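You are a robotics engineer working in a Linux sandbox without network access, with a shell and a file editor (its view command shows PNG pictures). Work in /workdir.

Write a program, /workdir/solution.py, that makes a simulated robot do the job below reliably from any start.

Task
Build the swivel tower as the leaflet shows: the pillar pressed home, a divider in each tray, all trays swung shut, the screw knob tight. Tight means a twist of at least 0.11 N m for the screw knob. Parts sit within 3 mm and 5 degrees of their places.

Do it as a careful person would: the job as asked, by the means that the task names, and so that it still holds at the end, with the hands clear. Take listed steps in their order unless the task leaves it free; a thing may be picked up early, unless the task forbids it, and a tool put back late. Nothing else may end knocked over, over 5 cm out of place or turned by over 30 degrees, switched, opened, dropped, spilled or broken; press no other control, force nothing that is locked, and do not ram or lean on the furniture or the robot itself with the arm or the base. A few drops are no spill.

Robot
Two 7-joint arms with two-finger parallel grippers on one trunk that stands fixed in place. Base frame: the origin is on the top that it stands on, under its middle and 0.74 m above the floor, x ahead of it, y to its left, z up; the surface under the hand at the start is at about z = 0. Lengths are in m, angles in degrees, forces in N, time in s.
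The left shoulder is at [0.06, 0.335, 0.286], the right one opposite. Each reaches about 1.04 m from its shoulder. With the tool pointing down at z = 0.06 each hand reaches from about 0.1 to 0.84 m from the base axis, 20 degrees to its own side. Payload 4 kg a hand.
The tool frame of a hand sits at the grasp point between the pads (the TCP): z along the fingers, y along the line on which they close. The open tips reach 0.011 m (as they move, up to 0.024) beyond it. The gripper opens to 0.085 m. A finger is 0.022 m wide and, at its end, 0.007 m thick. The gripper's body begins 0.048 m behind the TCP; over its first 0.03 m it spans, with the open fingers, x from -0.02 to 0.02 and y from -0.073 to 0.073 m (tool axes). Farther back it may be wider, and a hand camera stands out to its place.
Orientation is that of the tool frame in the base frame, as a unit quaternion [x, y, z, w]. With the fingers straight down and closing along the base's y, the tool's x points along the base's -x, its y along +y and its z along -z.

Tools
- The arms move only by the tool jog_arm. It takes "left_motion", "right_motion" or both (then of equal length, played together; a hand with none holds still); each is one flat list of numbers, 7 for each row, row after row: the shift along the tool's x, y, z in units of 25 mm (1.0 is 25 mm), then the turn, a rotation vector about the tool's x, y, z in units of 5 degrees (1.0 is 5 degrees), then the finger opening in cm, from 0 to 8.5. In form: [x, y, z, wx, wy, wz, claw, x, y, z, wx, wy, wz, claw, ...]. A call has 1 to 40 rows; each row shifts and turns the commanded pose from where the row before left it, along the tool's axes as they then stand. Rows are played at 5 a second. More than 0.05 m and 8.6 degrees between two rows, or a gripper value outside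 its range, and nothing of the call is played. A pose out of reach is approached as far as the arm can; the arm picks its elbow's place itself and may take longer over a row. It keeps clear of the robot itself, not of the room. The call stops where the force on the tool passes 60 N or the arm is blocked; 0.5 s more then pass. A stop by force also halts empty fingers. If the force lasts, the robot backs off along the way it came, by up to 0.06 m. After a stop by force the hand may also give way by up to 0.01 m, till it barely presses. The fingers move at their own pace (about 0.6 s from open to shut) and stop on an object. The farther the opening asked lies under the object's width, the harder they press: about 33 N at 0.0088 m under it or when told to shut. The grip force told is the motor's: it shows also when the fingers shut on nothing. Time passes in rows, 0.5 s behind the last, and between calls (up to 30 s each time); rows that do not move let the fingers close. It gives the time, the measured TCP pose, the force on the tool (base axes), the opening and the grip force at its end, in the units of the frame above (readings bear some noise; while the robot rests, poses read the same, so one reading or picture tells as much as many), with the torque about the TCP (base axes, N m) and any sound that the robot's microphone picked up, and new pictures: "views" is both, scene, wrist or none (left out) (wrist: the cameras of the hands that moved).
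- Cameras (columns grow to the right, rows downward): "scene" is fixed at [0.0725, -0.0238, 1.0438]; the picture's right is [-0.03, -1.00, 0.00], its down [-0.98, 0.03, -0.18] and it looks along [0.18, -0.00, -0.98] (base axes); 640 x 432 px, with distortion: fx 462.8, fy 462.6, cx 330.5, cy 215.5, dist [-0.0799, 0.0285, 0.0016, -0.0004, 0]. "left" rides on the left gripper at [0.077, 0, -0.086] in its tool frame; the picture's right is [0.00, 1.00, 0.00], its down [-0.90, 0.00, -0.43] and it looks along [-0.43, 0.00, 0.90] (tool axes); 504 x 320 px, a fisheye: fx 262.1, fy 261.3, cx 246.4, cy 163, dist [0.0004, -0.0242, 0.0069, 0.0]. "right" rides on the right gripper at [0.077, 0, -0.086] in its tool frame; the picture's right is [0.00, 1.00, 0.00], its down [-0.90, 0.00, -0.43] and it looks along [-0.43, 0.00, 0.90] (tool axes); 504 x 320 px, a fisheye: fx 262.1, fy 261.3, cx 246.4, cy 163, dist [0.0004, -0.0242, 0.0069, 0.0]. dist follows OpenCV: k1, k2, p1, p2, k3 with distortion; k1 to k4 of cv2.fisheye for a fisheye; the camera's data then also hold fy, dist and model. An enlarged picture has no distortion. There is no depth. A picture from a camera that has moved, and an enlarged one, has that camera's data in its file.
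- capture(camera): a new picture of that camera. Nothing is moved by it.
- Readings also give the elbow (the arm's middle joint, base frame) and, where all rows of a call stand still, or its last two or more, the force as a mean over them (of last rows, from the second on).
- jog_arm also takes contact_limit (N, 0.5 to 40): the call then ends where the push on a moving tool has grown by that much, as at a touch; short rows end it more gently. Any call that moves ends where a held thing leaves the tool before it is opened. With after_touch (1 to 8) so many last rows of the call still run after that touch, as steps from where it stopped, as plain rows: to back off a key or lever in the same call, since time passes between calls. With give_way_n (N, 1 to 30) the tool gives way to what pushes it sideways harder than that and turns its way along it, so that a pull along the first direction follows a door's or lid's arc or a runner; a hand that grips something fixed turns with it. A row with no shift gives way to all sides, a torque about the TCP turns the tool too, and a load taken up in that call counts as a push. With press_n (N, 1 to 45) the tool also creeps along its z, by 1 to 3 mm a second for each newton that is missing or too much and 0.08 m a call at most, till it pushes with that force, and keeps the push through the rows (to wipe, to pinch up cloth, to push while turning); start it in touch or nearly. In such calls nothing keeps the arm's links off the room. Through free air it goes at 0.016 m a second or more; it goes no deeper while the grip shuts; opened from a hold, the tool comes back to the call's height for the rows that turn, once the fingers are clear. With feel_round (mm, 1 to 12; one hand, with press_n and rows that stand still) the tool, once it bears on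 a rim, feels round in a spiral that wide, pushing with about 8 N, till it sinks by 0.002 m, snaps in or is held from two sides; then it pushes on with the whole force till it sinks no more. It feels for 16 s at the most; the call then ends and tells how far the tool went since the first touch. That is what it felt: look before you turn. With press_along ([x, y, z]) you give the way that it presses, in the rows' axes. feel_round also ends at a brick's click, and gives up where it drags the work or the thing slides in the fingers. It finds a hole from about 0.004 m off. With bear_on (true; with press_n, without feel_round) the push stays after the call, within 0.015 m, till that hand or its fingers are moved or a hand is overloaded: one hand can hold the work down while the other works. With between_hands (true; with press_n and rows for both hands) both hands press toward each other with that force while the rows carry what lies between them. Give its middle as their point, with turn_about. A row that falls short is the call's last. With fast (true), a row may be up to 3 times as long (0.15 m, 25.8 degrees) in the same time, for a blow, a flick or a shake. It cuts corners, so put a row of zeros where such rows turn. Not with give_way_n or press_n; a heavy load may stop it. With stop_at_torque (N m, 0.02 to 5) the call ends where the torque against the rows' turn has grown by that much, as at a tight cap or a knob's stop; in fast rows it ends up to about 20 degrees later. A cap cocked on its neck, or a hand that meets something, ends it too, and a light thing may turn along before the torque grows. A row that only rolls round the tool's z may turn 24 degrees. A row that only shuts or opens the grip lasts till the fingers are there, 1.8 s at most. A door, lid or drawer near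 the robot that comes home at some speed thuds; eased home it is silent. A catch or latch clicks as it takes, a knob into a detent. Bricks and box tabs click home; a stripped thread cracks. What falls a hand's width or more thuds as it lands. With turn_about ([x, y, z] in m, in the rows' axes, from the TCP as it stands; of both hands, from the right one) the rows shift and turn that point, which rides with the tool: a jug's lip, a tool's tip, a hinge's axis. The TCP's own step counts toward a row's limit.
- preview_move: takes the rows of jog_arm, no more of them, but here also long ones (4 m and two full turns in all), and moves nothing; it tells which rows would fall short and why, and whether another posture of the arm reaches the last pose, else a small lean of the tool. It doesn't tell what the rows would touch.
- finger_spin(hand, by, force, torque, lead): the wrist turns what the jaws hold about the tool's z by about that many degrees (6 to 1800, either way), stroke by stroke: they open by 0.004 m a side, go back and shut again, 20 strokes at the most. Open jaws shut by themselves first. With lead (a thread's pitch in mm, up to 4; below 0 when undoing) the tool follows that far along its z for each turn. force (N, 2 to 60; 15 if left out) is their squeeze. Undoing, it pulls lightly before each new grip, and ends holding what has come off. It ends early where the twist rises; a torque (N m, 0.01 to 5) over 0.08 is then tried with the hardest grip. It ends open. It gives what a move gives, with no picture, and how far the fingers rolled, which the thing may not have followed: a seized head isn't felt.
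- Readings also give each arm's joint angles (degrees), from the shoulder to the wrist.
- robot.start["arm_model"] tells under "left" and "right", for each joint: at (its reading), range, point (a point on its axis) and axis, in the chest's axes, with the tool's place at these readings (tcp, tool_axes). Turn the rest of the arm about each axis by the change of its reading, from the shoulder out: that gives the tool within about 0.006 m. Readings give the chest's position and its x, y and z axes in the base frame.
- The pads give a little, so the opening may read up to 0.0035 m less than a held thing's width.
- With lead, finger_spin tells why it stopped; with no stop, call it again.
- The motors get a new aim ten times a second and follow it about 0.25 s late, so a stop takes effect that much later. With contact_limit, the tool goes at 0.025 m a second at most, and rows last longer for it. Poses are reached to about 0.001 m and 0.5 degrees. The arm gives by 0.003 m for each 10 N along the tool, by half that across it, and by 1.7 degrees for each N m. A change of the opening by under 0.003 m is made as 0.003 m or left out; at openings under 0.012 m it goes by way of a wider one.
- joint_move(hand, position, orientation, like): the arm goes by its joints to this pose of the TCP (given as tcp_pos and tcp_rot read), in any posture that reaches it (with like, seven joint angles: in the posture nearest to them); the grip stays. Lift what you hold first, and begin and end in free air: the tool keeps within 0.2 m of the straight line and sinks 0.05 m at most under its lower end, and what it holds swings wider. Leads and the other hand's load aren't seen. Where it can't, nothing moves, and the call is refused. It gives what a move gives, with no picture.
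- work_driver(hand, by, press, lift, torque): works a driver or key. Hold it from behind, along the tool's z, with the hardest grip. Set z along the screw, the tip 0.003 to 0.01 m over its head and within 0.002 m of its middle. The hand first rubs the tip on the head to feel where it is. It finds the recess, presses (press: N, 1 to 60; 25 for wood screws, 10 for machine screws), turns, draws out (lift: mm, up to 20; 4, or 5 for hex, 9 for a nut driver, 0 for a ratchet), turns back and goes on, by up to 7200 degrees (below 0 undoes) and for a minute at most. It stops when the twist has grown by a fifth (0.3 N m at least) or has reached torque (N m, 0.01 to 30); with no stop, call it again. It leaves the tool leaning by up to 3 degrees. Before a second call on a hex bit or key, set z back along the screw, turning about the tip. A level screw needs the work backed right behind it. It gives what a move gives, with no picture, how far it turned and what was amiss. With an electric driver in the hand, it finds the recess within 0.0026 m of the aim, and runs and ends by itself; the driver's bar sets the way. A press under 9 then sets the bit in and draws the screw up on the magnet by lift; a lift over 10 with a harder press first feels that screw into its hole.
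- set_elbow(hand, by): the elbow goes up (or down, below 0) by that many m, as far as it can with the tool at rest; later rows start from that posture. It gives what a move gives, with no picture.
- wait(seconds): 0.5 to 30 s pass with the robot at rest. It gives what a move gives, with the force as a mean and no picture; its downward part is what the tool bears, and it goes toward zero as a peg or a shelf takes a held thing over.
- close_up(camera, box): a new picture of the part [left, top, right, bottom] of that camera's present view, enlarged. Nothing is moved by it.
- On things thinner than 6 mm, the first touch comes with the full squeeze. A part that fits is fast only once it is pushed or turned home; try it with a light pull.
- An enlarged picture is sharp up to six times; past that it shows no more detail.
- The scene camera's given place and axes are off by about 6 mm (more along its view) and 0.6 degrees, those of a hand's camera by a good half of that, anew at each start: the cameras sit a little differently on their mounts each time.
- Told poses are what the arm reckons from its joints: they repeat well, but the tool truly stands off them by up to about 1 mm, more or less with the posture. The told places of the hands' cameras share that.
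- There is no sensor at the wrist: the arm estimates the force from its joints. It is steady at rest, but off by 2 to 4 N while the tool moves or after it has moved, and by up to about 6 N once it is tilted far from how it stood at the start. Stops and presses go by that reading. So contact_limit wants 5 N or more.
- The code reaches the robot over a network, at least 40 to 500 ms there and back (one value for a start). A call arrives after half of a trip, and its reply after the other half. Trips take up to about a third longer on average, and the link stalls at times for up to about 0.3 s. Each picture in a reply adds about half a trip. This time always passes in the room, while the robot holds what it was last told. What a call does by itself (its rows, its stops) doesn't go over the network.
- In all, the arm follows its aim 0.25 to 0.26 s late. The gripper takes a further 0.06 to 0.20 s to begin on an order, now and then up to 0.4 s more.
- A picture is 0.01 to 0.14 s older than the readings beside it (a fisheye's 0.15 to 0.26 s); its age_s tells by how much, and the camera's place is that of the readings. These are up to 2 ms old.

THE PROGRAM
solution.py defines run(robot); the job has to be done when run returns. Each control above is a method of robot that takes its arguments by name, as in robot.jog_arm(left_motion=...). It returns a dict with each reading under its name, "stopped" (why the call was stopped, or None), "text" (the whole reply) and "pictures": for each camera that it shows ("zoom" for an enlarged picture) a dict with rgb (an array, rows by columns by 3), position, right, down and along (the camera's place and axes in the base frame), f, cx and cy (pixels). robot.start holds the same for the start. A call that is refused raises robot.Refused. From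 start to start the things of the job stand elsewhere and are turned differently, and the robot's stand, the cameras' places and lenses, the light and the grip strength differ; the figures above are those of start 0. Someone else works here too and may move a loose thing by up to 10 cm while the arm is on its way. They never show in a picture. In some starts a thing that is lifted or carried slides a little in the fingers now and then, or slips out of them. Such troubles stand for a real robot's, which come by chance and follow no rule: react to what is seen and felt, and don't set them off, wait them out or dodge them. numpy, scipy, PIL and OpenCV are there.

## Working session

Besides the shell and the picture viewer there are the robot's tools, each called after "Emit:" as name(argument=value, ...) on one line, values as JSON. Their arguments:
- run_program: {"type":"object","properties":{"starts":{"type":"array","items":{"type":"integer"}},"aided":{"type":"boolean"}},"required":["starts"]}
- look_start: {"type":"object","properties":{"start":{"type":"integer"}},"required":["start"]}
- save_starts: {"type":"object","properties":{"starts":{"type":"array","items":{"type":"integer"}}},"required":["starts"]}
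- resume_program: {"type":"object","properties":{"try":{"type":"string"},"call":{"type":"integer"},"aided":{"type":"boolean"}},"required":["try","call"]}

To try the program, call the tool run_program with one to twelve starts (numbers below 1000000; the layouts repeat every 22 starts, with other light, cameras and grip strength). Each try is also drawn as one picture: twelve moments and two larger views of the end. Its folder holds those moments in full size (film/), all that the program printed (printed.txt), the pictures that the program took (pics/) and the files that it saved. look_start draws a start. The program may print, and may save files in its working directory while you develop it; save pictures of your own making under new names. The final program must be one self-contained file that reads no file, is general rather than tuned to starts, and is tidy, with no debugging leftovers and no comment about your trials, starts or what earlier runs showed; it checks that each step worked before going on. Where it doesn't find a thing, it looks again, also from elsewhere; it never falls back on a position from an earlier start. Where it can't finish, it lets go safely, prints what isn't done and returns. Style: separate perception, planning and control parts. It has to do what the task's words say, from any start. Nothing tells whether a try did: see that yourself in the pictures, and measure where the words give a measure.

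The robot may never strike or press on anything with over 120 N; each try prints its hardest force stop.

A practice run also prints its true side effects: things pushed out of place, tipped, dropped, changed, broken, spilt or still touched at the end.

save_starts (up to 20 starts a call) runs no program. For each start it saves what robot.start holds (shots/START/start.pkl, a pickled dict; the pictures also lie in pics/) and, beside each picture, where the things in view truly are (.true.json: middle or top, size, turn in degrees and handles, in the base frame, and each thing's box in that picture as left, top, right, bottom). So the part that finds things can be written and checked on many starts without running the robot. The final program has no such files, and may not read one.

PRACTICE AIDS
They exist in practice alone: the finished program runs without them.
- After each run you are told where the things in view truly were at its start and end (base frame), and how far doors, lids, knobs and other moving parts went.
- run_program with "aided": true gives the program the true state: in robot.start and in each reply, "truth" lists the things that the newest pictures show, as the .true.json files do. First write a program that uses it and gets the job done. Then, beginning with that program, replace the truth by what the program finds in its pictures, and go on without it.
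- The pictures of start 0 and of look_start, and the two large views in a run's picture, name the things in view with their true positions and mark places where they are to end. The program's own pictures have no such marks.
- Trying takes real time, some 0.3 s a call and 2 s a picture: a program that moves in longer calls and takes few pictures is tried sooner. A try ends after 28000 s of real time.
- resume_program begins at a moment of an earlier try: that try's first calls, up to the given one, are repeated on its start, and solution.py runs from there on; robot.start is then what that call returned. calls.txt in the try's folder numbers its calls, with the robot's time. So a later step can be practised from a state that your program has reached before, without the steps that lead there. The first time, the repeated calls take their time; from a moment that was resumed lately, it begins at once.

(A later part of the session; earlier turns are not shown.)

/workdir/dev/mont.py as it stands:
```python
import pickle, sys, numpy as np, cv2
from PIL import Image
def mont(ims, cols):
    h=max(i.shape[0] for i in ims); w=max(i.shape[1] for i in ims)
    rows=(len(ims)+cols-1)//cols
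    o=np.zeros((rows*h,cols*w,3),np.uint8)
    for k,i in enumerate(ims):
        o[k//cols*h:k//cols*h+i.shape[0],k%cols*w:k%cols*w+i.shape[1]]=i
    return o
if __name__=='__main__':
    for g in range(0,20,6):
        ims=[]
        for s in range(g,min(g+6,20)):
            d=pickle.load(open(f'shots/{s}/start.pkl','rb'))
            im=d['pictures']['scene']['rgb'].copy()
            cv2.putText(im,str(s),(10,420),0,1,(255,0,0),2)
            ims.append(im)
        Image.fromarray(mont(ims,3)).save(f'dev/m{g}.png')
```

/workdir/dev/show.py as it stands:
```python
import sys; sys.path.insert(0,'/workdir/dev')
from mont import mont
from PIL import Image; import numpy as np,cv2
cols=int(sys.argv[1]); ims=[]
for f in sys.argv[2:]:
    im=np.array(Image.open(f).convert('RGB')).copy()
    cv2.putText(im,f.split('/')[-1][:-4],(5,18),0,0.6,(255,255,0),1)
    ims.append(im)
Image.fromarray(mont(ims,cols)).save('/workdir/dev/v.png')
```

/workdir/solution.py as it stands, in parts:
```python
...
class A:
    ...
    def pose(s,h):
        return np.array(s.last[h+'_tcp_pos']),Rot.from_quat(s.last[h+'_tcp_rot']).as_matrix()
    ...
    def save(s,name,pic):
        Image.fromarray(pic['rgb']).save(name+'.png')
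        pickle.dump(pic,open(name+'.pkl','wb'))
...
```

View /workdir/dev/v.png

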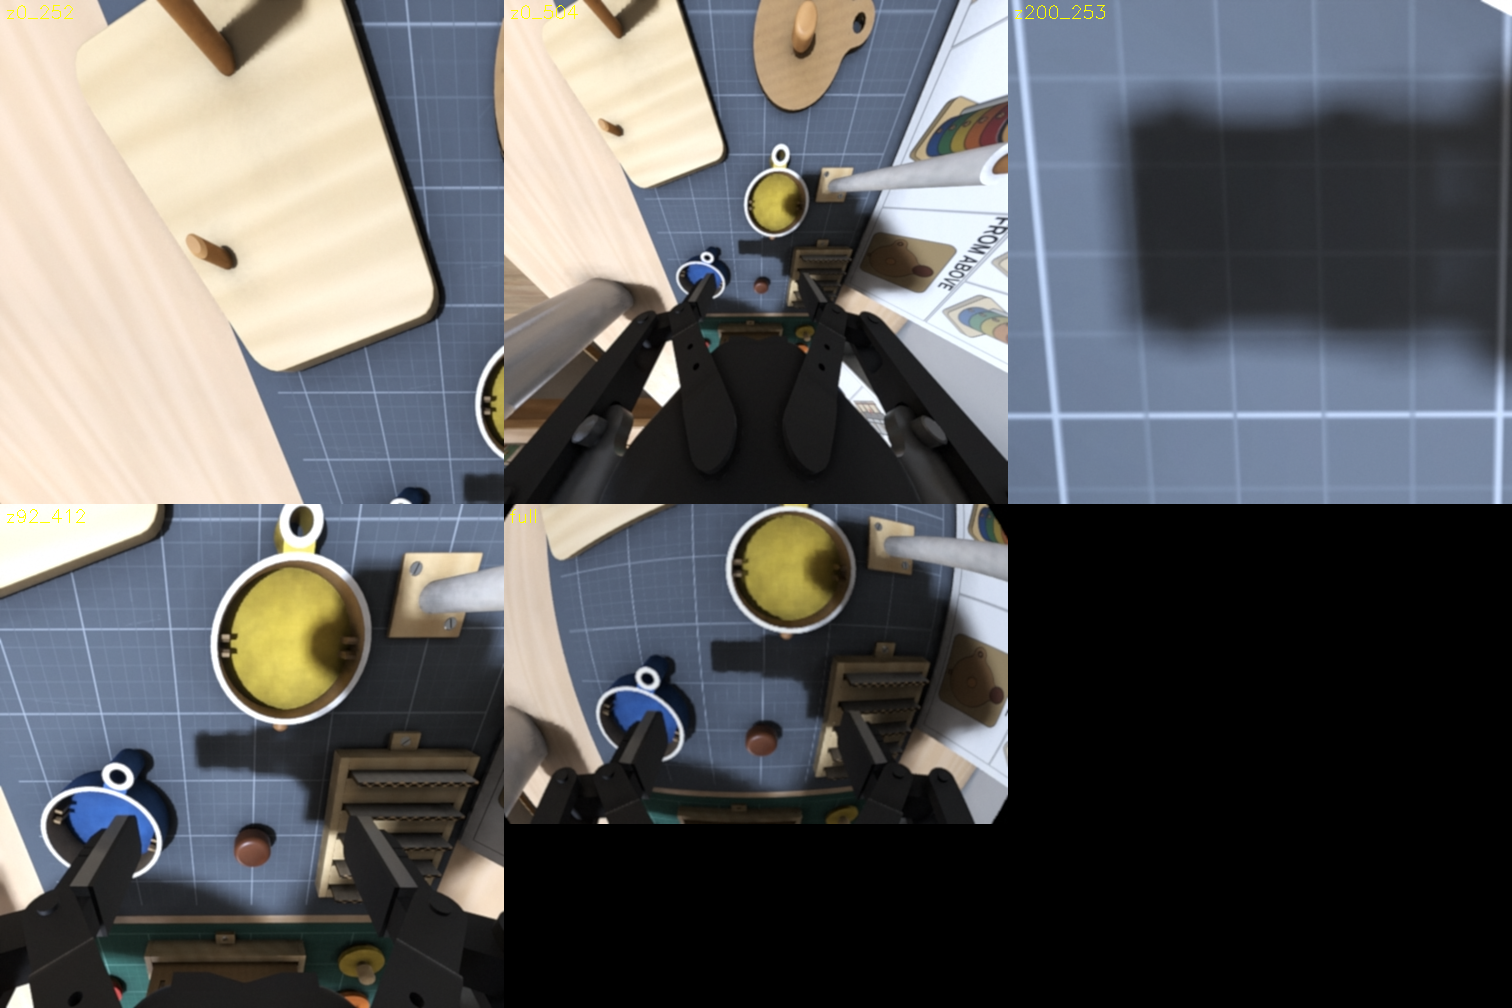

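```bash
cd /workdir
cat > dev/lib1.py <<'E'
import numpy as np, json, pickle
from scipy.spatial.transform import Rotation as Rot
from PIL import Image
np.set_printoptions(precision=4,suppress=True,linewidth=200)
def T(x=0,y=0,z=0):
    M=np.eye(4); M[:3,3]=x,y,z; return M
def R_(ax,d):
    M=np.eye(4); M[:3,:3]=Rot.from_euler(ax,d,degrees=True).as_matrix(); return M
def Rz(d): return R_('z',d)
def Ry(d): return R_('y',d)
def Rx(d): return R_('x',d)
DOWN=Ry(180)
inv=np.linalg.inv
class Arm:
    def __init__(s,robot,h):
        s.r=robot; s.h=h; s.claw=8.5; s.read(robot.start); s.aim=s.pose.copy(); s.n=0
        s.sh=np.array([0.06,0.335 if h=='left' else -0.335])
    def read(s,r):
        s.last=r; h=s.h
        s.pose=T(*r[h+'_tcp_pos']); s.pose[:3,:3]=Rot.from_quat(r[h+'_tcp_rot']).as_matrix()
        s.f=np.array(r[h+'_wrist_force']); s.gap=r[h+'_finger_gap']; s.q=r[h+'_joint angles']
    def note(s,tag):
        r=s.last
        extra=[l for l in r['text'].split('\n') if not l.startswith(('left_','right_','chest','clock','left joints','right joints'))]
        print(f"{r['clock']:.1f} {tag}: p={s.pose[:3,3]} f={s.f} t={r[s.h+'_ft_torque']} gap={s.gap} g={r[s.h+'_grasp_force']} q7={s.q[6]}",*extra)
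    def sync(s):
        e=s.aim[:3,3]-s.pose[:3,3]; s.aim[:3,3]=s.pose[:3,3]+np.clip(e,-0.0007,0.0007)
        w=Rot.from_matrix(s.aim[:3,:3]@s.pose[:3,:3].T).as_rotvec()
        s.aim[:3,:3]=Rot.from_rotvec(np.clip(w,-0.005,0.005)).as_matrix()@s.pose[:3,:3]
    def rows(s,poses,tag='',**kw):
        rows=[];c=s.aim
        for P in poses:
            D=inv(c)@P; rows.append(list(D[:3,3]/0.025)+list(np.degrees(Rot.from_matrix(D[:3,:3]).as_rotvec())/5)+[s.claw]); c=P
        for i in range(0,len(rows),40):
            r=s.r.jog_arm(**{s.h+'_motion':[float(x) for q in rows[i:i+40] for x in q]},**kw); s.read(r)
            if r['stopped']: break
        s.aim=c.copy()
        if r['stopped'] or kw or 'out of reach' in r['text']: s.sync()
        if tag or r['stopped'] or 'out of reach' in r['text']: s.note(tag)
        return r
    def seg(s,A,B,step=0.048,dq=0,rstep=8.3):
        za,zb=A[:3,2],B[:3,2]; ax=np.cross(za,zb); n=np.linalg.norm(ax)
        sw=ax/n*np.arctan2(n,za@zb) if n>1e-9 else np.zeros(3)
        M=(Rot.from_rotvec(sw).as_matrix()@A[:3,:3]).T@B[:3,:3]
        roll=np.degrees(np.arctan2(M[1,0],M[0,0]))+dq
        k=int(max(1,np.ceil(np.linalg.norm(B[:3,3]-A[:3,3])/step),np.ceil(np.hypot(roll,np.degrees(np.linalg.norm(sw)))/rstep)))
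        out=[]
        for i in range(1,k+1):
            t=i/k; P=np.eye(4); P[:3,:3]=Rot.from_rotvec(sw*t).as_matrix()@A[:3,:3]; P=P@Rz(roll*t); P[:3,3]=A[:3,3]+(B[:3,3]-A[:3,3])*t; out.append(P)
        return out,roll
    def go(s,B,tag='',step=0.048,claw=None,rstep=8.3,**kw):
        if claw is not None: s.claw=claw
        return s.rows(s.seg(s.aim,B,step,rstep=rstep)[0],tag,**kw)
    def travel(s,B,z,tag='',claw=None):
        if claw is not None: s.claw=claw
        A=s.aim; A1=A.copy(); A1[2,3]=max(z,A[2,3]); B1=B.copy(); B1[2,3]=max(z,B[2,3])
        az=lambda P:np.degrees(np.arctan2(*((P[:3,3]-0.31*P[:3,2])[:2]-s.sh)[::-1]))
        _,roll=s.seg(A1,B1)
        q=s.q[6]+roll+az(B1)-az(A1)
        dq=-360 if q>180 else 360 if q<-180 else 0
        return s.rows(s.seg(A,A1)[0]+s.seg(A1,B1,dq=dq)[0]+s.seg(B1,B)[0],tag)
    def grip(s,claw,tag=''):
        s.claw=claw; return s.rows([s.aim],tag)
    def shot(s,name,pt=None,size=0.15):
        C=s.pose@np.array([0.077,0,-0.086,1]); Rm=s.pose[:3,:3]
        if pt is None: box=[92,0,412,320]
        else:
            d=Rm.T@(np.array(pt)[:3]-C[:3]); x=d[1]; y=d@[-0.903,0,-0.43]; z=d@[-0.43,0,0.903]
            rr=np.hypot(x,y); th=np.arctan2(rr,z); u=246+262*th*x/rr; v=163+262*th*y/rr; w=262*size/2/np.linalg.norm(d)
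            box=[max(0,u-w),max(0,v-w),min(504,u+w),min(320,v+w)]
        z=s.r.close_up(camera=s.h,box=[int(b) for b in box]); p=z['pictures']['zoom']; p['tool']=s.pose.copy(); p['truth']=z.get('truth'); p['gap']=s.gap
        Image.fromarray(p['rgb']).save(name+'.png'); pickle.dump(p,open(name+'.pkl','wb'))
        return p
def find(truth,name): return [t for t in truth if t['name']==name]
def frame(t,off=(0,0)):
    return T(t['centre'][0],t['centre'][1],0)@Rz(t['yaw'])@T(*off)
E
cat dev/lib1.py > solution.py; cat >> solution.py <<'E'
def run(robot):
    tr=robot.start['truth']
    a=Arm(robot,'right'); l=Arm(robot,'left')
    l.travel(T(0.35,0.4,0.4)@Rz(-40)@DOWN,0.3)
    F=frame(find(tr,'tower foot')[0],(0.0065,-0.0085))
    peg=F@T(-0.0495,0,0); rod=F@T(0,0.052,0)
    P=frame(find(tr,'white pillar')[0])
    G=T(*P[:3,3])@Rz(-40)@T(0,0,0.118)@DOWN
    a.travel(T(0,0,0.06)@G,0.22,claw=4); a.shot('p_pre',P[:3,3]+[0,0,0.07],0.17)
    a.go(G); a.grip(0,'grip'); a.shot('p_grip',P[:3,3]+[0,0,0.02],0.08)
    a.go(T(0,0,0.03)@G,'lift',step=0.01); a.shot('p_lift',P[:3,3]+[0,0,0.03],0.08)
    H=T(*peg[:3,3])@Rz(-40)@T(0,0,0.114+0.012)@DOWN
    a.travel(T(0,0,0.025)@H,0.3,'over'); a.shot('p_over',peg[:3,3]+[0,0,0.03],0.06)
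    a.go(T(0,0,-0.004)@H,'touch',step=0.003,contact_limit=6); a.shot('p_touch',peg[:3,3]+[0,0,0.02],0.06)
    a.rows([a.aim]*10,'press10',press_n=10)
    a.rows([a.aim]*10,'press20',press_n=20)
    a.rows([a.aim]*10,'press30',press_n=30); a.shot('p_press',peg[:3,3]+[0,0,0.02],0.06)
    a.grip(4,'open'); a.go(T(0,0,0.08)@a.aim)
    B=frame(find(tr,'blue round tray')[0],(0,-0.0065))
    g=Rz(-135)@T(0,0.0394,0.024+0.0237-0.015)@DOWN   # tool y radial out
    a.travel(T(0,0,0.05)@B@g,0.22,claw=2.0); a.shot('t_pre',B[:3,3],0.15)
    a.go(B@g,'down',step=0.02); a.grip(0,'grip'); a.shot('t_grip',B[:3,3]+[0,0,0.02],0.13)
    a.go(T(0,0,0.03)@B@g,'lift',step=0.02); a.shot('t_lift',(a.pose@inv(g))[:3,3]+[0,0,0.02],0.13)
    S=rod@Rz(8)@T(0,-0.052,0)
    a.travel(T(0,0,0.17)@S@g,0.22,'over'); a.shot('t_over'); a.shot('t_over2',rod[:3,3]+[0,0,0.17],0.06)
    a.go(T(0,0,0.11)@S@g,'thread',step=0.003,contact_limit=7); a.shot('t_thread')
    a.go(T(0,0,0.008)@S@g,'lower',step=0.005,contact_limit=7); a.shot('t_lower')
    z=a.pose[2,3]-g[2,3]
    a.go(T(0,0,z+0.001)@F@g,'shut',step=0.002,rstep=2); a.shot('t_shut')
    a.grip(1.4,'open'); a.go(T(0,0,0.03)@a.aim,step=0.015);a.shot('t_off',F[:3,3]+[0,0,0.03],0.14)
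    D=frame(find(tr,'white divider')[0])
    g=T(0.010,0,0.012)@Ry(17)@T(0,0,0.0237)@Rz(0)@DOWN   # divider frame: origin bottom middle; lean toward +x, camera on -x side
    D=D@T(0,0,0.008)
    a.travel(T(0,0,0.04)@D@g,0.22,claw=1.4); a.shot('d_pre',D[:3,3],0.11)
    a.go(D@g,'down',step=0.004,contact_limit=6); a.grip(0,'grip'); a.shot('d_grip',D[:3,3]+[-0.02,0,0.02],0.06)
    a.go(T(0,0,0.03)@D@g,'lift',step=0.01); a.shot('d_lift',D[:3,3]+[-0.02,0,0.05],0.06)
    a.travel(T(0,0,0.042)@F@g,0.22,'over'); a.shot('d_over',F[:3,3]+[0,0,0.036],0.11); a.shot('d_over2',(F@T(-0.03,0,0.04))[:3,3],0.04)
    a.go(T(0,0,0.010)@F@g,'insert',step=0.002,contact_limit=6); a.shot('d_in',F[:3,3]+[0,0,0.036],0.11)
    a.grip(1.2,'open'); a.go(T(0,0,0.04)@a.aim,step=0.015);a.shot('d_off',F[:3,3]+[0,0,0.03],0.14)
    a.go(T(0,0,0.15)@a.aim)
E
```

```text
(no output)
```

Emit:
run_program(starts=[0], aided=true)

```text
start 0: the program ran to its end; ended at 111 s after 58 calls; force stops 0; side effects: none; picture: runs/006_start0/film.png
truly, at the start (base frame, m): tower foot middle [0.259, -0.058, 0.076], turned 17.0 degrees; blue round tray middle [0.276, -0.271, 0.012], turned -22.0 degrees; white divider middle [0.48, -0.233, 0.018], turned 0.0 degrees; green round tray middle [0.207, 0.213, 0.012], turned -80.0 degrees; white divider middle [0.48, -0.259, 0.018], turned 0.0 degrees; yellow round tray middle [0.396, -0.148, 0.012], turned -1.0 degrees; white divider middle [0.48, -0.285, 0.018], turned 0.0 degrees; orange round tray middle [0.266, 0.096, 0.012], turned -78.0 degrees; white divider middle [0.48, -0.311, 0.018], turned 0.0 degrees; red round tray middle [0.449, 0.125, 0.012], turned 102.0 degrees; white divider middle [0.48, -0.337, 0.018], turned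 0.0 degrees; tower lid middle [0.419, -0.006, 0.012], turned -77.0 degrees; white pillar middle [0.475, -0.13, 0.068], turned -90.0 degrees; screw knob middle [0.379, -0.297, 0.011], turned 85.0 degrees; leaflet middle [0.639, -0.09, 0.133], turned -90.0 degrees; jute twine reel middle [0.395, 0.215, 0.022], turned -90.0 degrees
truly, at the end (base frame, m): tower foot middle [0.259, -0.058, 0.076], turned 17.0 degrees; blue round tray middle [0.267, -0.058, 0.027], turned 19.0 degrees; white divider middle [0.268, -0.064, 0.028], turned 18.0 degrees; green round tray middle [0.207, 0.213, 0.012], turned -80.0 degrees; white divider middle [0.48, -0.259, 0.018], turned 0.0 degrees; yellow round tray middle [0.396, -0.148, 0.012], turned -1.0 degrees; white divider middle [0.48, -0.285, 0.018], turned 0.0 degrees; orange round tray middle [0.266, 0.096, 0.012], turned -78.0 degrees; white divider middle [0.48, -0.311, 0.018], turned 0.0 degrees; red round tray middle [0.449, 0.125, 0.012], turned 102.0 degrees; white divider middle [0.48, -0.337, 0.018], turned 0.0 degrees; tower lid middle [0.419, -0.006, 0.012], turned -77.0 degrees; white pillar middle [0.475, -0.13, 0.068], turned -90.0 degrees; screw knob middle [0.379, -0.297, 0.011], turned 85.0 degrees; jute twine reel middle [0.395, 0.215, 0.022], turned -90.0 degrees; leaflet middle [0.639, -0.09, 0.133], turned -90.0 degrees
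 reach, approached as far as the arm can: row 1 (row 1: joint 6, 7 at its end (1 is at the shoulder); short by 0.006 m and 8.0 degrees)
42.8 touch: p=[ 0.2223 -0.0784  0.1213] f=[-1.6 -1.7  1.9] t=[0.28, -0.07, -0.06] gap=0.0 g=23.0 q7=29.0
46.0 press10: p=[ 0.2223 -0.0787  0.1045] f=[-0.5 -2.9  1.7] t=[0.33, 0.09, -0.13] gap=0.0 g=22.9 q7=26.5
48.7 press20: p=[ 0.2224 -0.0787  0.0592] f=[-2.5 -0.5  0.6] t=[0.04, -0.18, 0.03] gap=0.0 g=23.1 q7=18.2
51.3 press30: p=[ 0.2226 -0.0783  0.0526] f=[-1.3 -5.6 30.1] t=[0.03, 0.1, -0.07] gap=0.0 g=23.2 q7=16.8
53.5 open: p=[ 0.2226 -0.0782  0.0527] f=[-3.1 -0.6  1.7] t=[0.05, -0.27, -0.16] gap=0.04 g=0.0 q7=17.0
61.9 down: p=[ 0.2868 -0.3127  0.0263] f=[-9.3 -2.8 17.5] t=[0.18, 0.07, -0.23] gap=0.0204 g=1.8 q7=-71.6
63.0 grip: p=[ 0.2885 -0.312   0.0271] f=[-7.2  0.2 19.1] t=[-0.14, -0.18, -0.16] gap=0.0045 g=29.3 q7=-72.3
64.5 lift: p=[ 0.29   -0.3132  0.052 ] f=[-2.6 -0.7 -0.1] t=[0.11, -0.13, -0.08] gap=0.0045 g=29.8 q7=-65.4
67.8 over: p=[ 0.3117 -0.075   0.1921] f=[-2.5 -0.9  1.4] t=[0.1, -0.26, -0.07] gap=0.0045 g=30.2 q7=-25.8
73.4 thread: p=[ 0.3118 -0.0749  0.1325] f=[-1.5 -2.2  2.6] t=[0.34, -0.08, -0.22] gap=0.0045 g=29.4 q7=-31.0
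78.8 lower: p=[ 0.3121 -0.0746  0.0422] f=[-1.5 -2.4  2.5] t=[0.12, 0.05, 0.12] gap=0.0045 g=29.9 q7=-40.7 stopped in row 19 (right hand): the force on the tool changed by as much as was asked; the commanded pose now lies on the row's line, as far along as the tool got
81.1 shut: p=[ 0.303  -0.0822  0.0433] f=[-1.7 -3.1  2. ] t=[0.39, -0.16, 0.03] gap=0.0045 g=29.6 q7=-49.6
82.7 open: p=[ 0.3032 -0.0822  0.0442] f=[-2.4 -2.9  2.3] t=[0.54, -0.23, -0.09] gap=0.014 g=0.0 q7=-49.6
95.6 down: p=[ 0.4972 -0.2324  0.0428] f=[ 0.8 -2.5  1.1] t=[0.23, 0.19, -0.34] gap=0.014 g=0.1 q7=-164.2
96.9 grip: p=[ 0.4972 -0.2324  0.0429] f=[ 0.7 -2.4  1.3] t=[0.24, 0.17, -0.33] gap=0.0031 g=28.3 q7=-164.2
98.8 lift: p=[ 0.4977 -0.2326  0.073 ] f=[-3.2 -1.5  0.8] t=[0.31, -0.14, -0.38] gap=0.0031 g=28.5 q7=-165.2
102.5 over: p=[ 0.2847 -0.0584  0.0771] f=[-1.2 -2.8  1.6] t=[0.59, -0.19, -0.06] gap=0.0031 g=28.7 q7=-155.6
105.9 insert: p=[ 0.2853 -0.0582  0.0653] f=[-0.9 -1.   2.6] t=[0.15, -0.09, -0.14] gap=0.0031 g=28.3 q7=-154.9 stopped in row 9 (right hand): the force on the tool changed by as much as was asked; the commanded pose now lies on the row's line, as far along as the tool got
108.0 open: p=[ 0.2853 -0.0581  0.0654] f=[-0.8 -0.8  2.2] t=[0.16, -0.08, -0.16] gap=0.012 g=0.1 q7=-154.9
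```

```bash
cd /workdir; d=runs/006_start0; head -12 $d/printed.txt; python3 dev/show.py 4 $d/{p_pre,p_grip,p_lift,p_over,p_touch,p_press,t_pre,t_grip,t_lift,t_over,t_over2,t_thread}.png;  cp dev/v.png dev/v1.png; python3 dev/show.py 4 $d/{t_lower,t_shut,t_off,d_pre,d_grip,d_lift,d_over,d_over2,d_in,d_off}.png
```

```text
16.8 grip: p=[ 0.4368 -0.1625  0.1874] f=[-3.5 -3.4  1.2] t=[0.52, -0.39, -0.12] gap=0.0 g=23.7 q7=174.5
18.5 lift: p=[ 0.4366 -0.1627  0.2177] f=[-0.8 -1.2  0.9] t=[0.14, -0.02, -0.19] gap=0.0 g=22.7 q7=175.8
21.1 over: p=[ 0.435  -0.163   0.2953] f=[-2.8 -3.6  2.8] t=[0.57, -0.17, -0.16] gap=0.0 g=22.7 q7=175.6 right hand out of reach, approached as far as the arm can: row 1 (row 1: joint 6, 7 at its end (1 is at the shoulder); short by 0.006 m and 8.0 degrees)
42.8 touch: p=[ 0.2223 -0.0784  0.1213] f=[-1.6 -1.7  1.9] t=[0.28, -0.07, -0.06] gap=0.0 g=23.0 q7=29.0
46.0 press10: p=[ 0.2223 -0.0787  0.1045] f=[-0.5 -2.9  1.7] t=[0.33, 0.09, -0.13] gap=0.0 g=22.9 q7=26.5
48.7 press20: p=[ 0.2224 -0.0787  0.0592] f=[-2.5 -0.5  0.6] t=[0.04, -0.18, 0.03] gap=0.0 g=23.1 q7=18.2
51.3 press30: p=[ 0.2226 -0.0783  0.0526] f=[-1.3 -5.6 30.1] t=[0.03, 0.1, -0.07] gap=0.0 g=23.2 q7=16.8
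53.5 open: p=[ 0.2226 -0.0782  0.0527] f=[-3.1 -0.6  1.7] t=[0.05, -0.27, -0.16] gap=0.04 g=0.0 q7=17.0
61.9 down: p=[ 0.2868 -0.3127  0.0263] f=[-9.3 -2.8 17.5] t=[0.18, 0.07, -0.23] gap=0.0204 g=1.8 q7=-71.6
63.0 grip: p=[ 0.2885 -0.312   0.0271] f=[-7.2  0.2 19.1] t=[-0.14, -0.18, -0.16] gap=0.0045 g=29.3 q7=-72.3
64.5 lift: p=[ 0.29   -0.3132  0.052 ] f=[-2.6 -0.7 -0.1] t=[0.11, -0.13, -0.08] gap=0.0045 g=29.8 q7=-65.4
67.8 over: p=[ 0.3117 -0.075   0.1921] f=[-2.5 -0.9  1.4] t=[0.1, -0.26, -0.07] gap=0.0045 g=30.2 q7=-25.8
```

View /workdir/dev/v1.png

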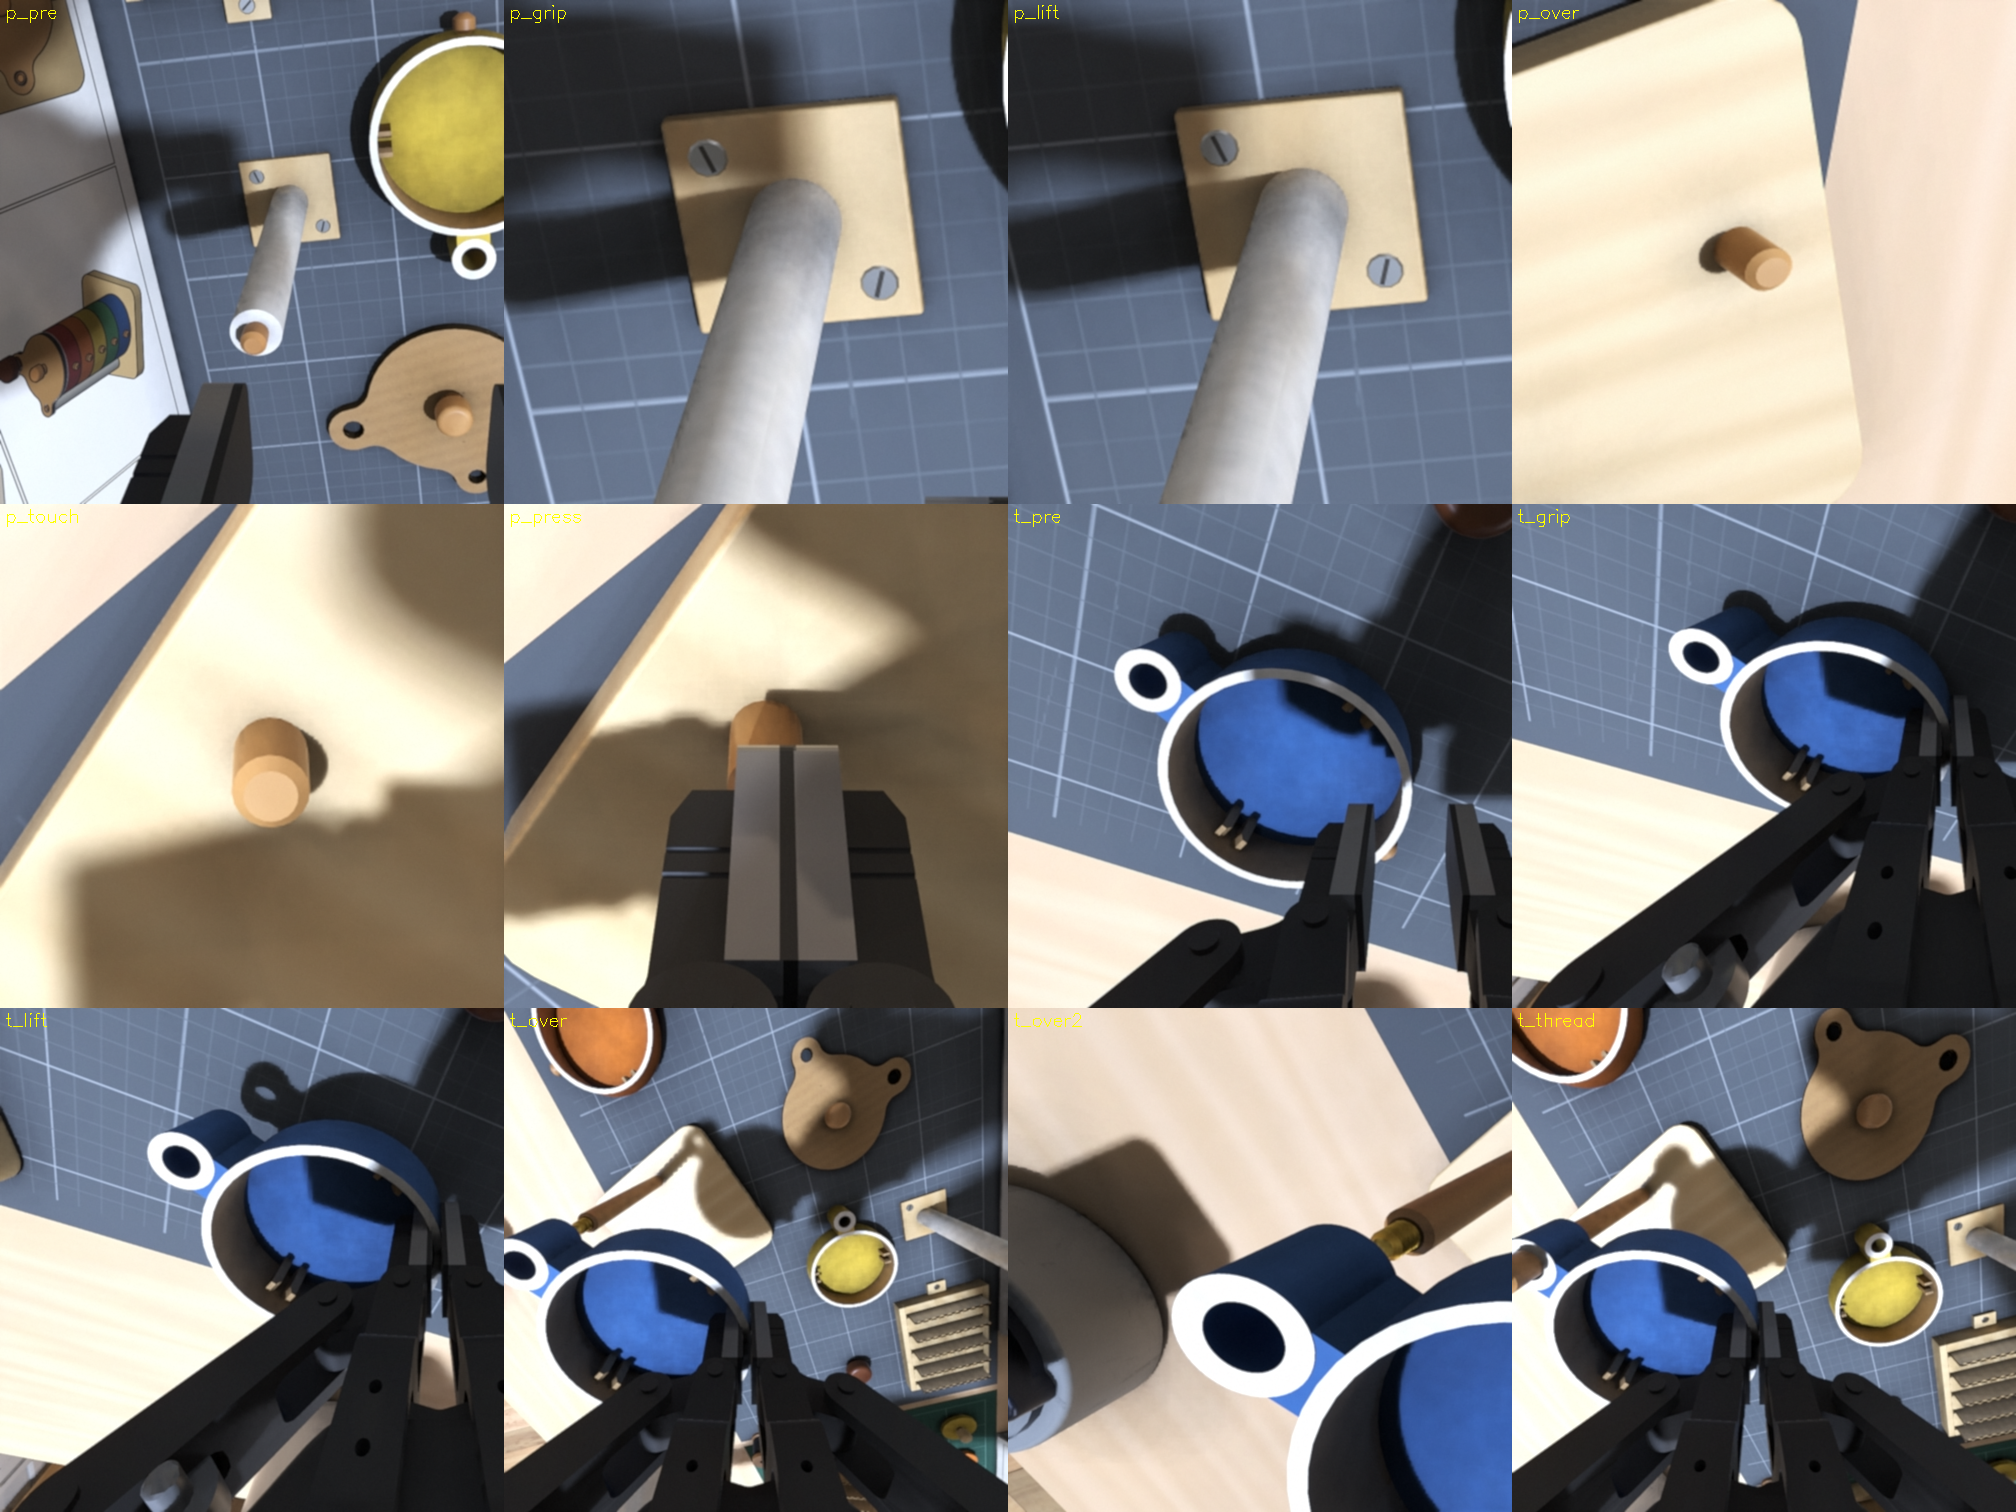

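View /workdir/dev/v.png

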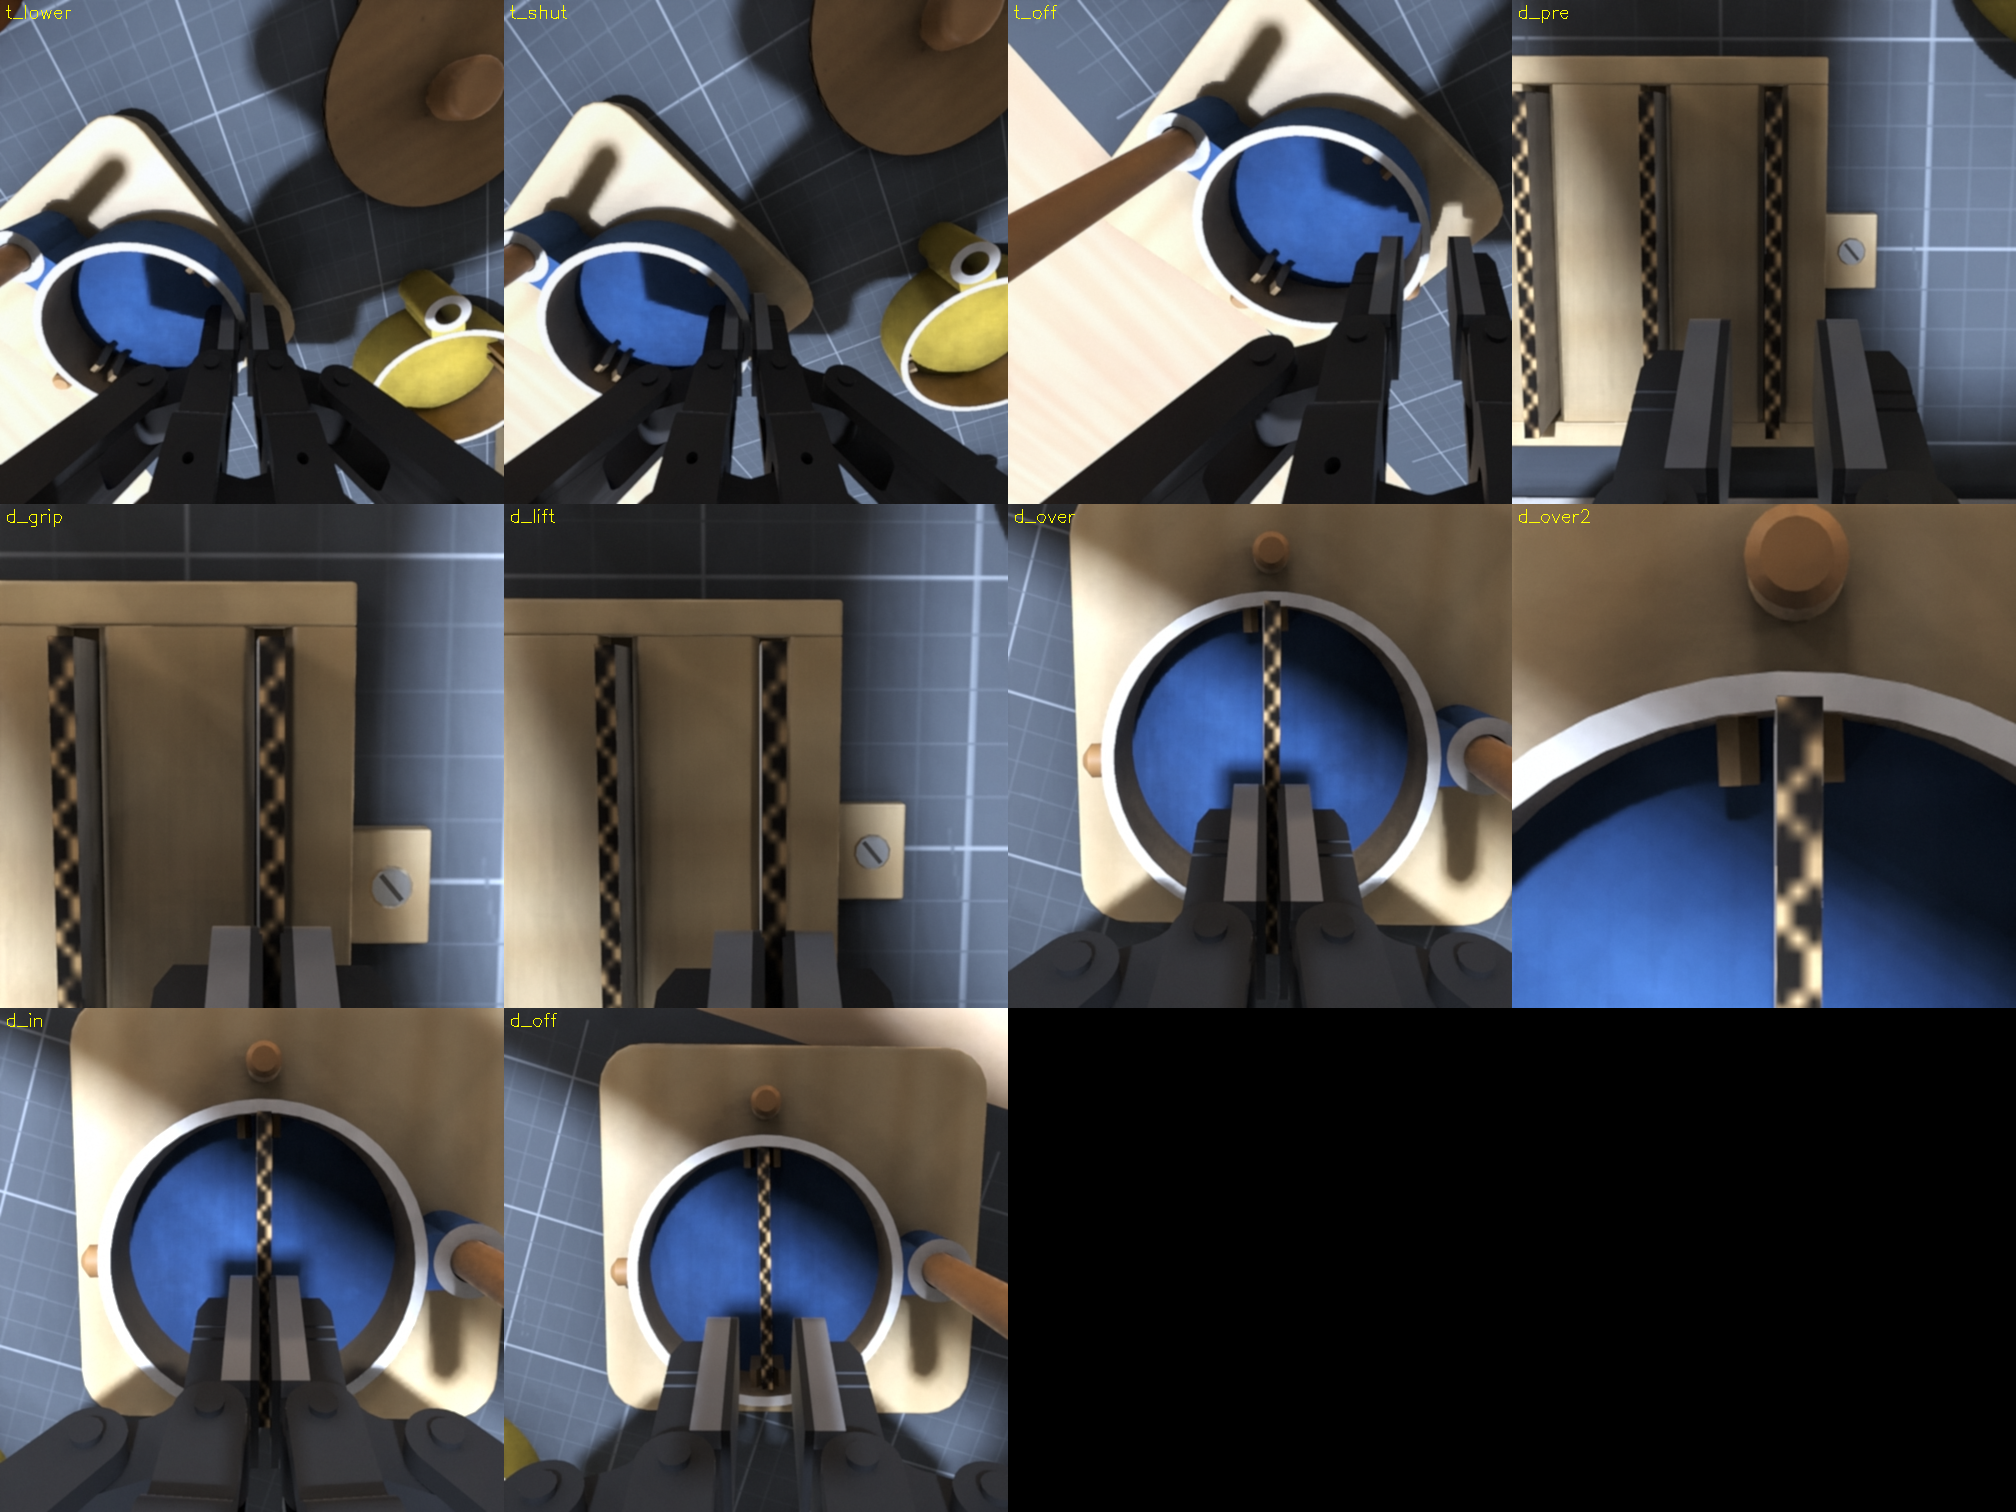

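```bash
cd /workdir
python3 - <<'E'
s=open('/workdir/dev/lib1.py').read()
s=s.replace("q=s.q[6]+roll+az(B1)-az(A1)","q=s.q[6]*(1 if s.h=='left' else -1)+roll+az(B1)-az(A1)")
s=s.replace("if r['stopped'] or kw or 'out of reach' in r['text']: s.sync()","s.sync()")
open('/workdir/dev/lib1.py','w').write(s)
E
cat dev/lib1.py > solution.py; cat >> solution.py <<'E'
def run(robot):
    tr=robot.start['truth']
    a=Arm(robot,'right'); l=Arm(robot,'left')
    park={'left':T(0.33,0.38,0.4)@Rz(90)@DOWN,'right':T(0.3,-0.42,0.4)@Rz(-90)@DOWN}
    l.travel(park['left'],0.3)
    F=frame(find(tr,'tower foot')[0],(0.0065,-0.0085))
    peg=F@T(-0.0495,0,0); rod=F@T(0,0.052,0)
    P=frame(find(tr,'white pillar')[0])
    G=T(*P[:3,3])@Rz(-40)@T(0,0,0.118)@DOWN
    a.travel(T(0,0,0.06)@G,0.22,claw=4); a.shot('p_pre',P[:3,3]+[0,0,0.07],0.17)
    a.go(G); a.grip(0,'grip'); a.shot('p_grip',P[:3,3]+[0,0,0.02],0.08)
    a.go(T(0,0,0.03)@G,'lift',step=0.01); a.shot('p_lift',P[:3,3]+[0,0,0.03],0.08)
    H=T(*peg[:3,3])@Rz(-40)@T(0,0,0.114+0.015)@DOWN
    a.travel(T(0,0,0.025)@H,0.3,'over'); a.shot('p_over',peg[:3,3]+[0,0,0.03],0.06)
    a.go(T(0,0,-0.004)@H,'touch',step=0.003,contact_limit=6); a.shot('p_touch',peg[:3,3]+[0,0,0.02],0.06)
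    a.rows([a.aim]*10,'press10',press_n=10)
    a.rows([a.aim]*10,'press20',press_n=20)
    a.rows([a.aim]*10,'press30',press_n=30); a.shot('p_press',peg[:3,3]+[0,0,0.02],0.06)
    a.grip(4,'open'); a.go(T(0,0,0.08)@a.aim,'up')
    for k,(c,h) in enumerate([('blue',a),('green',l),('yellow',a),('orange',l),('red',l)]):
        z0=0.015+0.024*k
        if h is l: a.travel(park['right'],0.3)
        B=frame(find(tr,c+' round tray')[0],(0,-0.0065))
        g=Rz(-135)@T(0,0.0394,0.024+0.0237-0.014)@DOWN
        if c=='green': g=Rz(-135)@T(0,0.0394,0.010)@Ry(18)@T(0,0,0.0237)@DOWN
        h.travel(T(0,0,0.05)@B@g,0.22,claw=2.0); h.shot(f't{k}_pre',B[:3,3],0.15)
        h.go(B@g,'down',step=0.005,contact_limit=6); h.grip(0,'grip')
        S=rod@Rz(5)@T(0,-0.052,0)
        h.travel(T(0,0,0.18)@S@g,0.23,'over'); h.shot(f't{k}_over',S[:3,3]+[0,0,0.19],0.15)
        h.go(T(0,0,z0-0.005)@S@g,'lower',step=0.005,contact_limit=7)
        z=h.pose[2,3]-g[2,3]; print('z',z,z0)
        h.go(T(0,0,z+0.001)@F@g,'shut',step=0.002,rstep=2)
        h.grip(1.4,'open'); h.go(T(0,0,0.03)@h.aim,step=0.015);h.shot(f't{k}_off',F[:3,3]+[0,0,z0+0.02],0.14)
        if h is l: l.travel(park['left'],0.3)
        D=frame(find(tr,'white divider')[k])@T(0,0,0.008)
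        g=T(0.010,0,0.012)@Ry(17)@T(0,0,0.0237)@DOWN
        a.travel(T(0,0,0.04)@D@g,0.22,claw=1.4)
        a.go(D@g,'down',step=0.004,contact_limit=6); a.grip(0,'grip')
        a.travel(T(0,0,z0+0.03)@F@g,0.22,'over'); a.shot(f'd{k}_over',F[:3,3]+[0,0,z0+0.024],0.11)
        a.go(T(0,0,z0)@F@g,'insert',step=0.002,contact_limit=6); print('z',a.pose[2,3]-g[2,3]-z0)
        a.grip(1.2,'open'); a.go(T(0,0,0.04)@a.aim,step=0.015);a.shot(f'd{k}_off',F[:3,3]+[0,0,z0+0.02],0.14)
    Ld=frame(find(tr,'tower lid')[0],(0.0095,-0.011))
    g=Rz(-45)@T(0,0,0.009+0.0237)@DOWN
    a.travel(T(0,0,0.05)@Ld@g,0.22,claw=3.5); a.shot('l_pre',Ld[:3,3],0.15)
    a.go(Ld@g,'down',step=0.005,contact_limit=6); a.grip(0,'grip')
    a.travel(T(0,0,0.165)@F@g,0.22,'over'); a.shot('l_over',F[:3,3]+[0,0,0.16],0.15)
    a.go(T(0,0,0.13)@F@g,'lower',step=0.003,contact_limit=7); print('z',a.pose[2,3]-g[2,3]); a.shot('l_low',F[:3,3]+[0,0,0.14],0.15)
    a.grip(3.5,'open'); a.go(T(0,0,0.04)@a.aim,step=0.015);a.shot('l_off',F[:3,3]+[0,0,0.14],0.15)
    K=T(*find(tr,'screw knob')[0]['centre'][:2],0)@Rz(-90)
    g=T(0,0,0.007+0.0237)@DOWN
    a.travel(T(0,0,0.05)@K@g,0.22,claw=4.5); a.shot('k_pre',K[:3,3],0.08)
    a.go(K@g,'down',step=0.005,contact_limit=6); a.grip(0,'grip')
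    K=T(*rod[:3,3])@Rz(-90)
    a.travel(T(0,0,0.165)@K@g,0.22,'over'); a.shot('k_over',K[:3,3]+[0,0,0.16],0.07)
    a.go(T(0,0,0.135)@K@g,'lower',step=0.002,contact_limit=6); print('z',a.pose[2,3]-g[2,3]); a.shot('k_low',K[:3,3]+[0,0,0.15],0.07)
    for i in range(3):
        r=robot.finger_spin(hand='right',by=900,lead=1.0,torque=0.15); a.read(r); a.note('spin'); a.shot(f'k_spin{i}')
    a.aim=a.pose.copy(); a.claw=4.5; a.go(T(0,0,0.08)@a.aim)
    a.shot('end')
E
```

```text
(no output)
```

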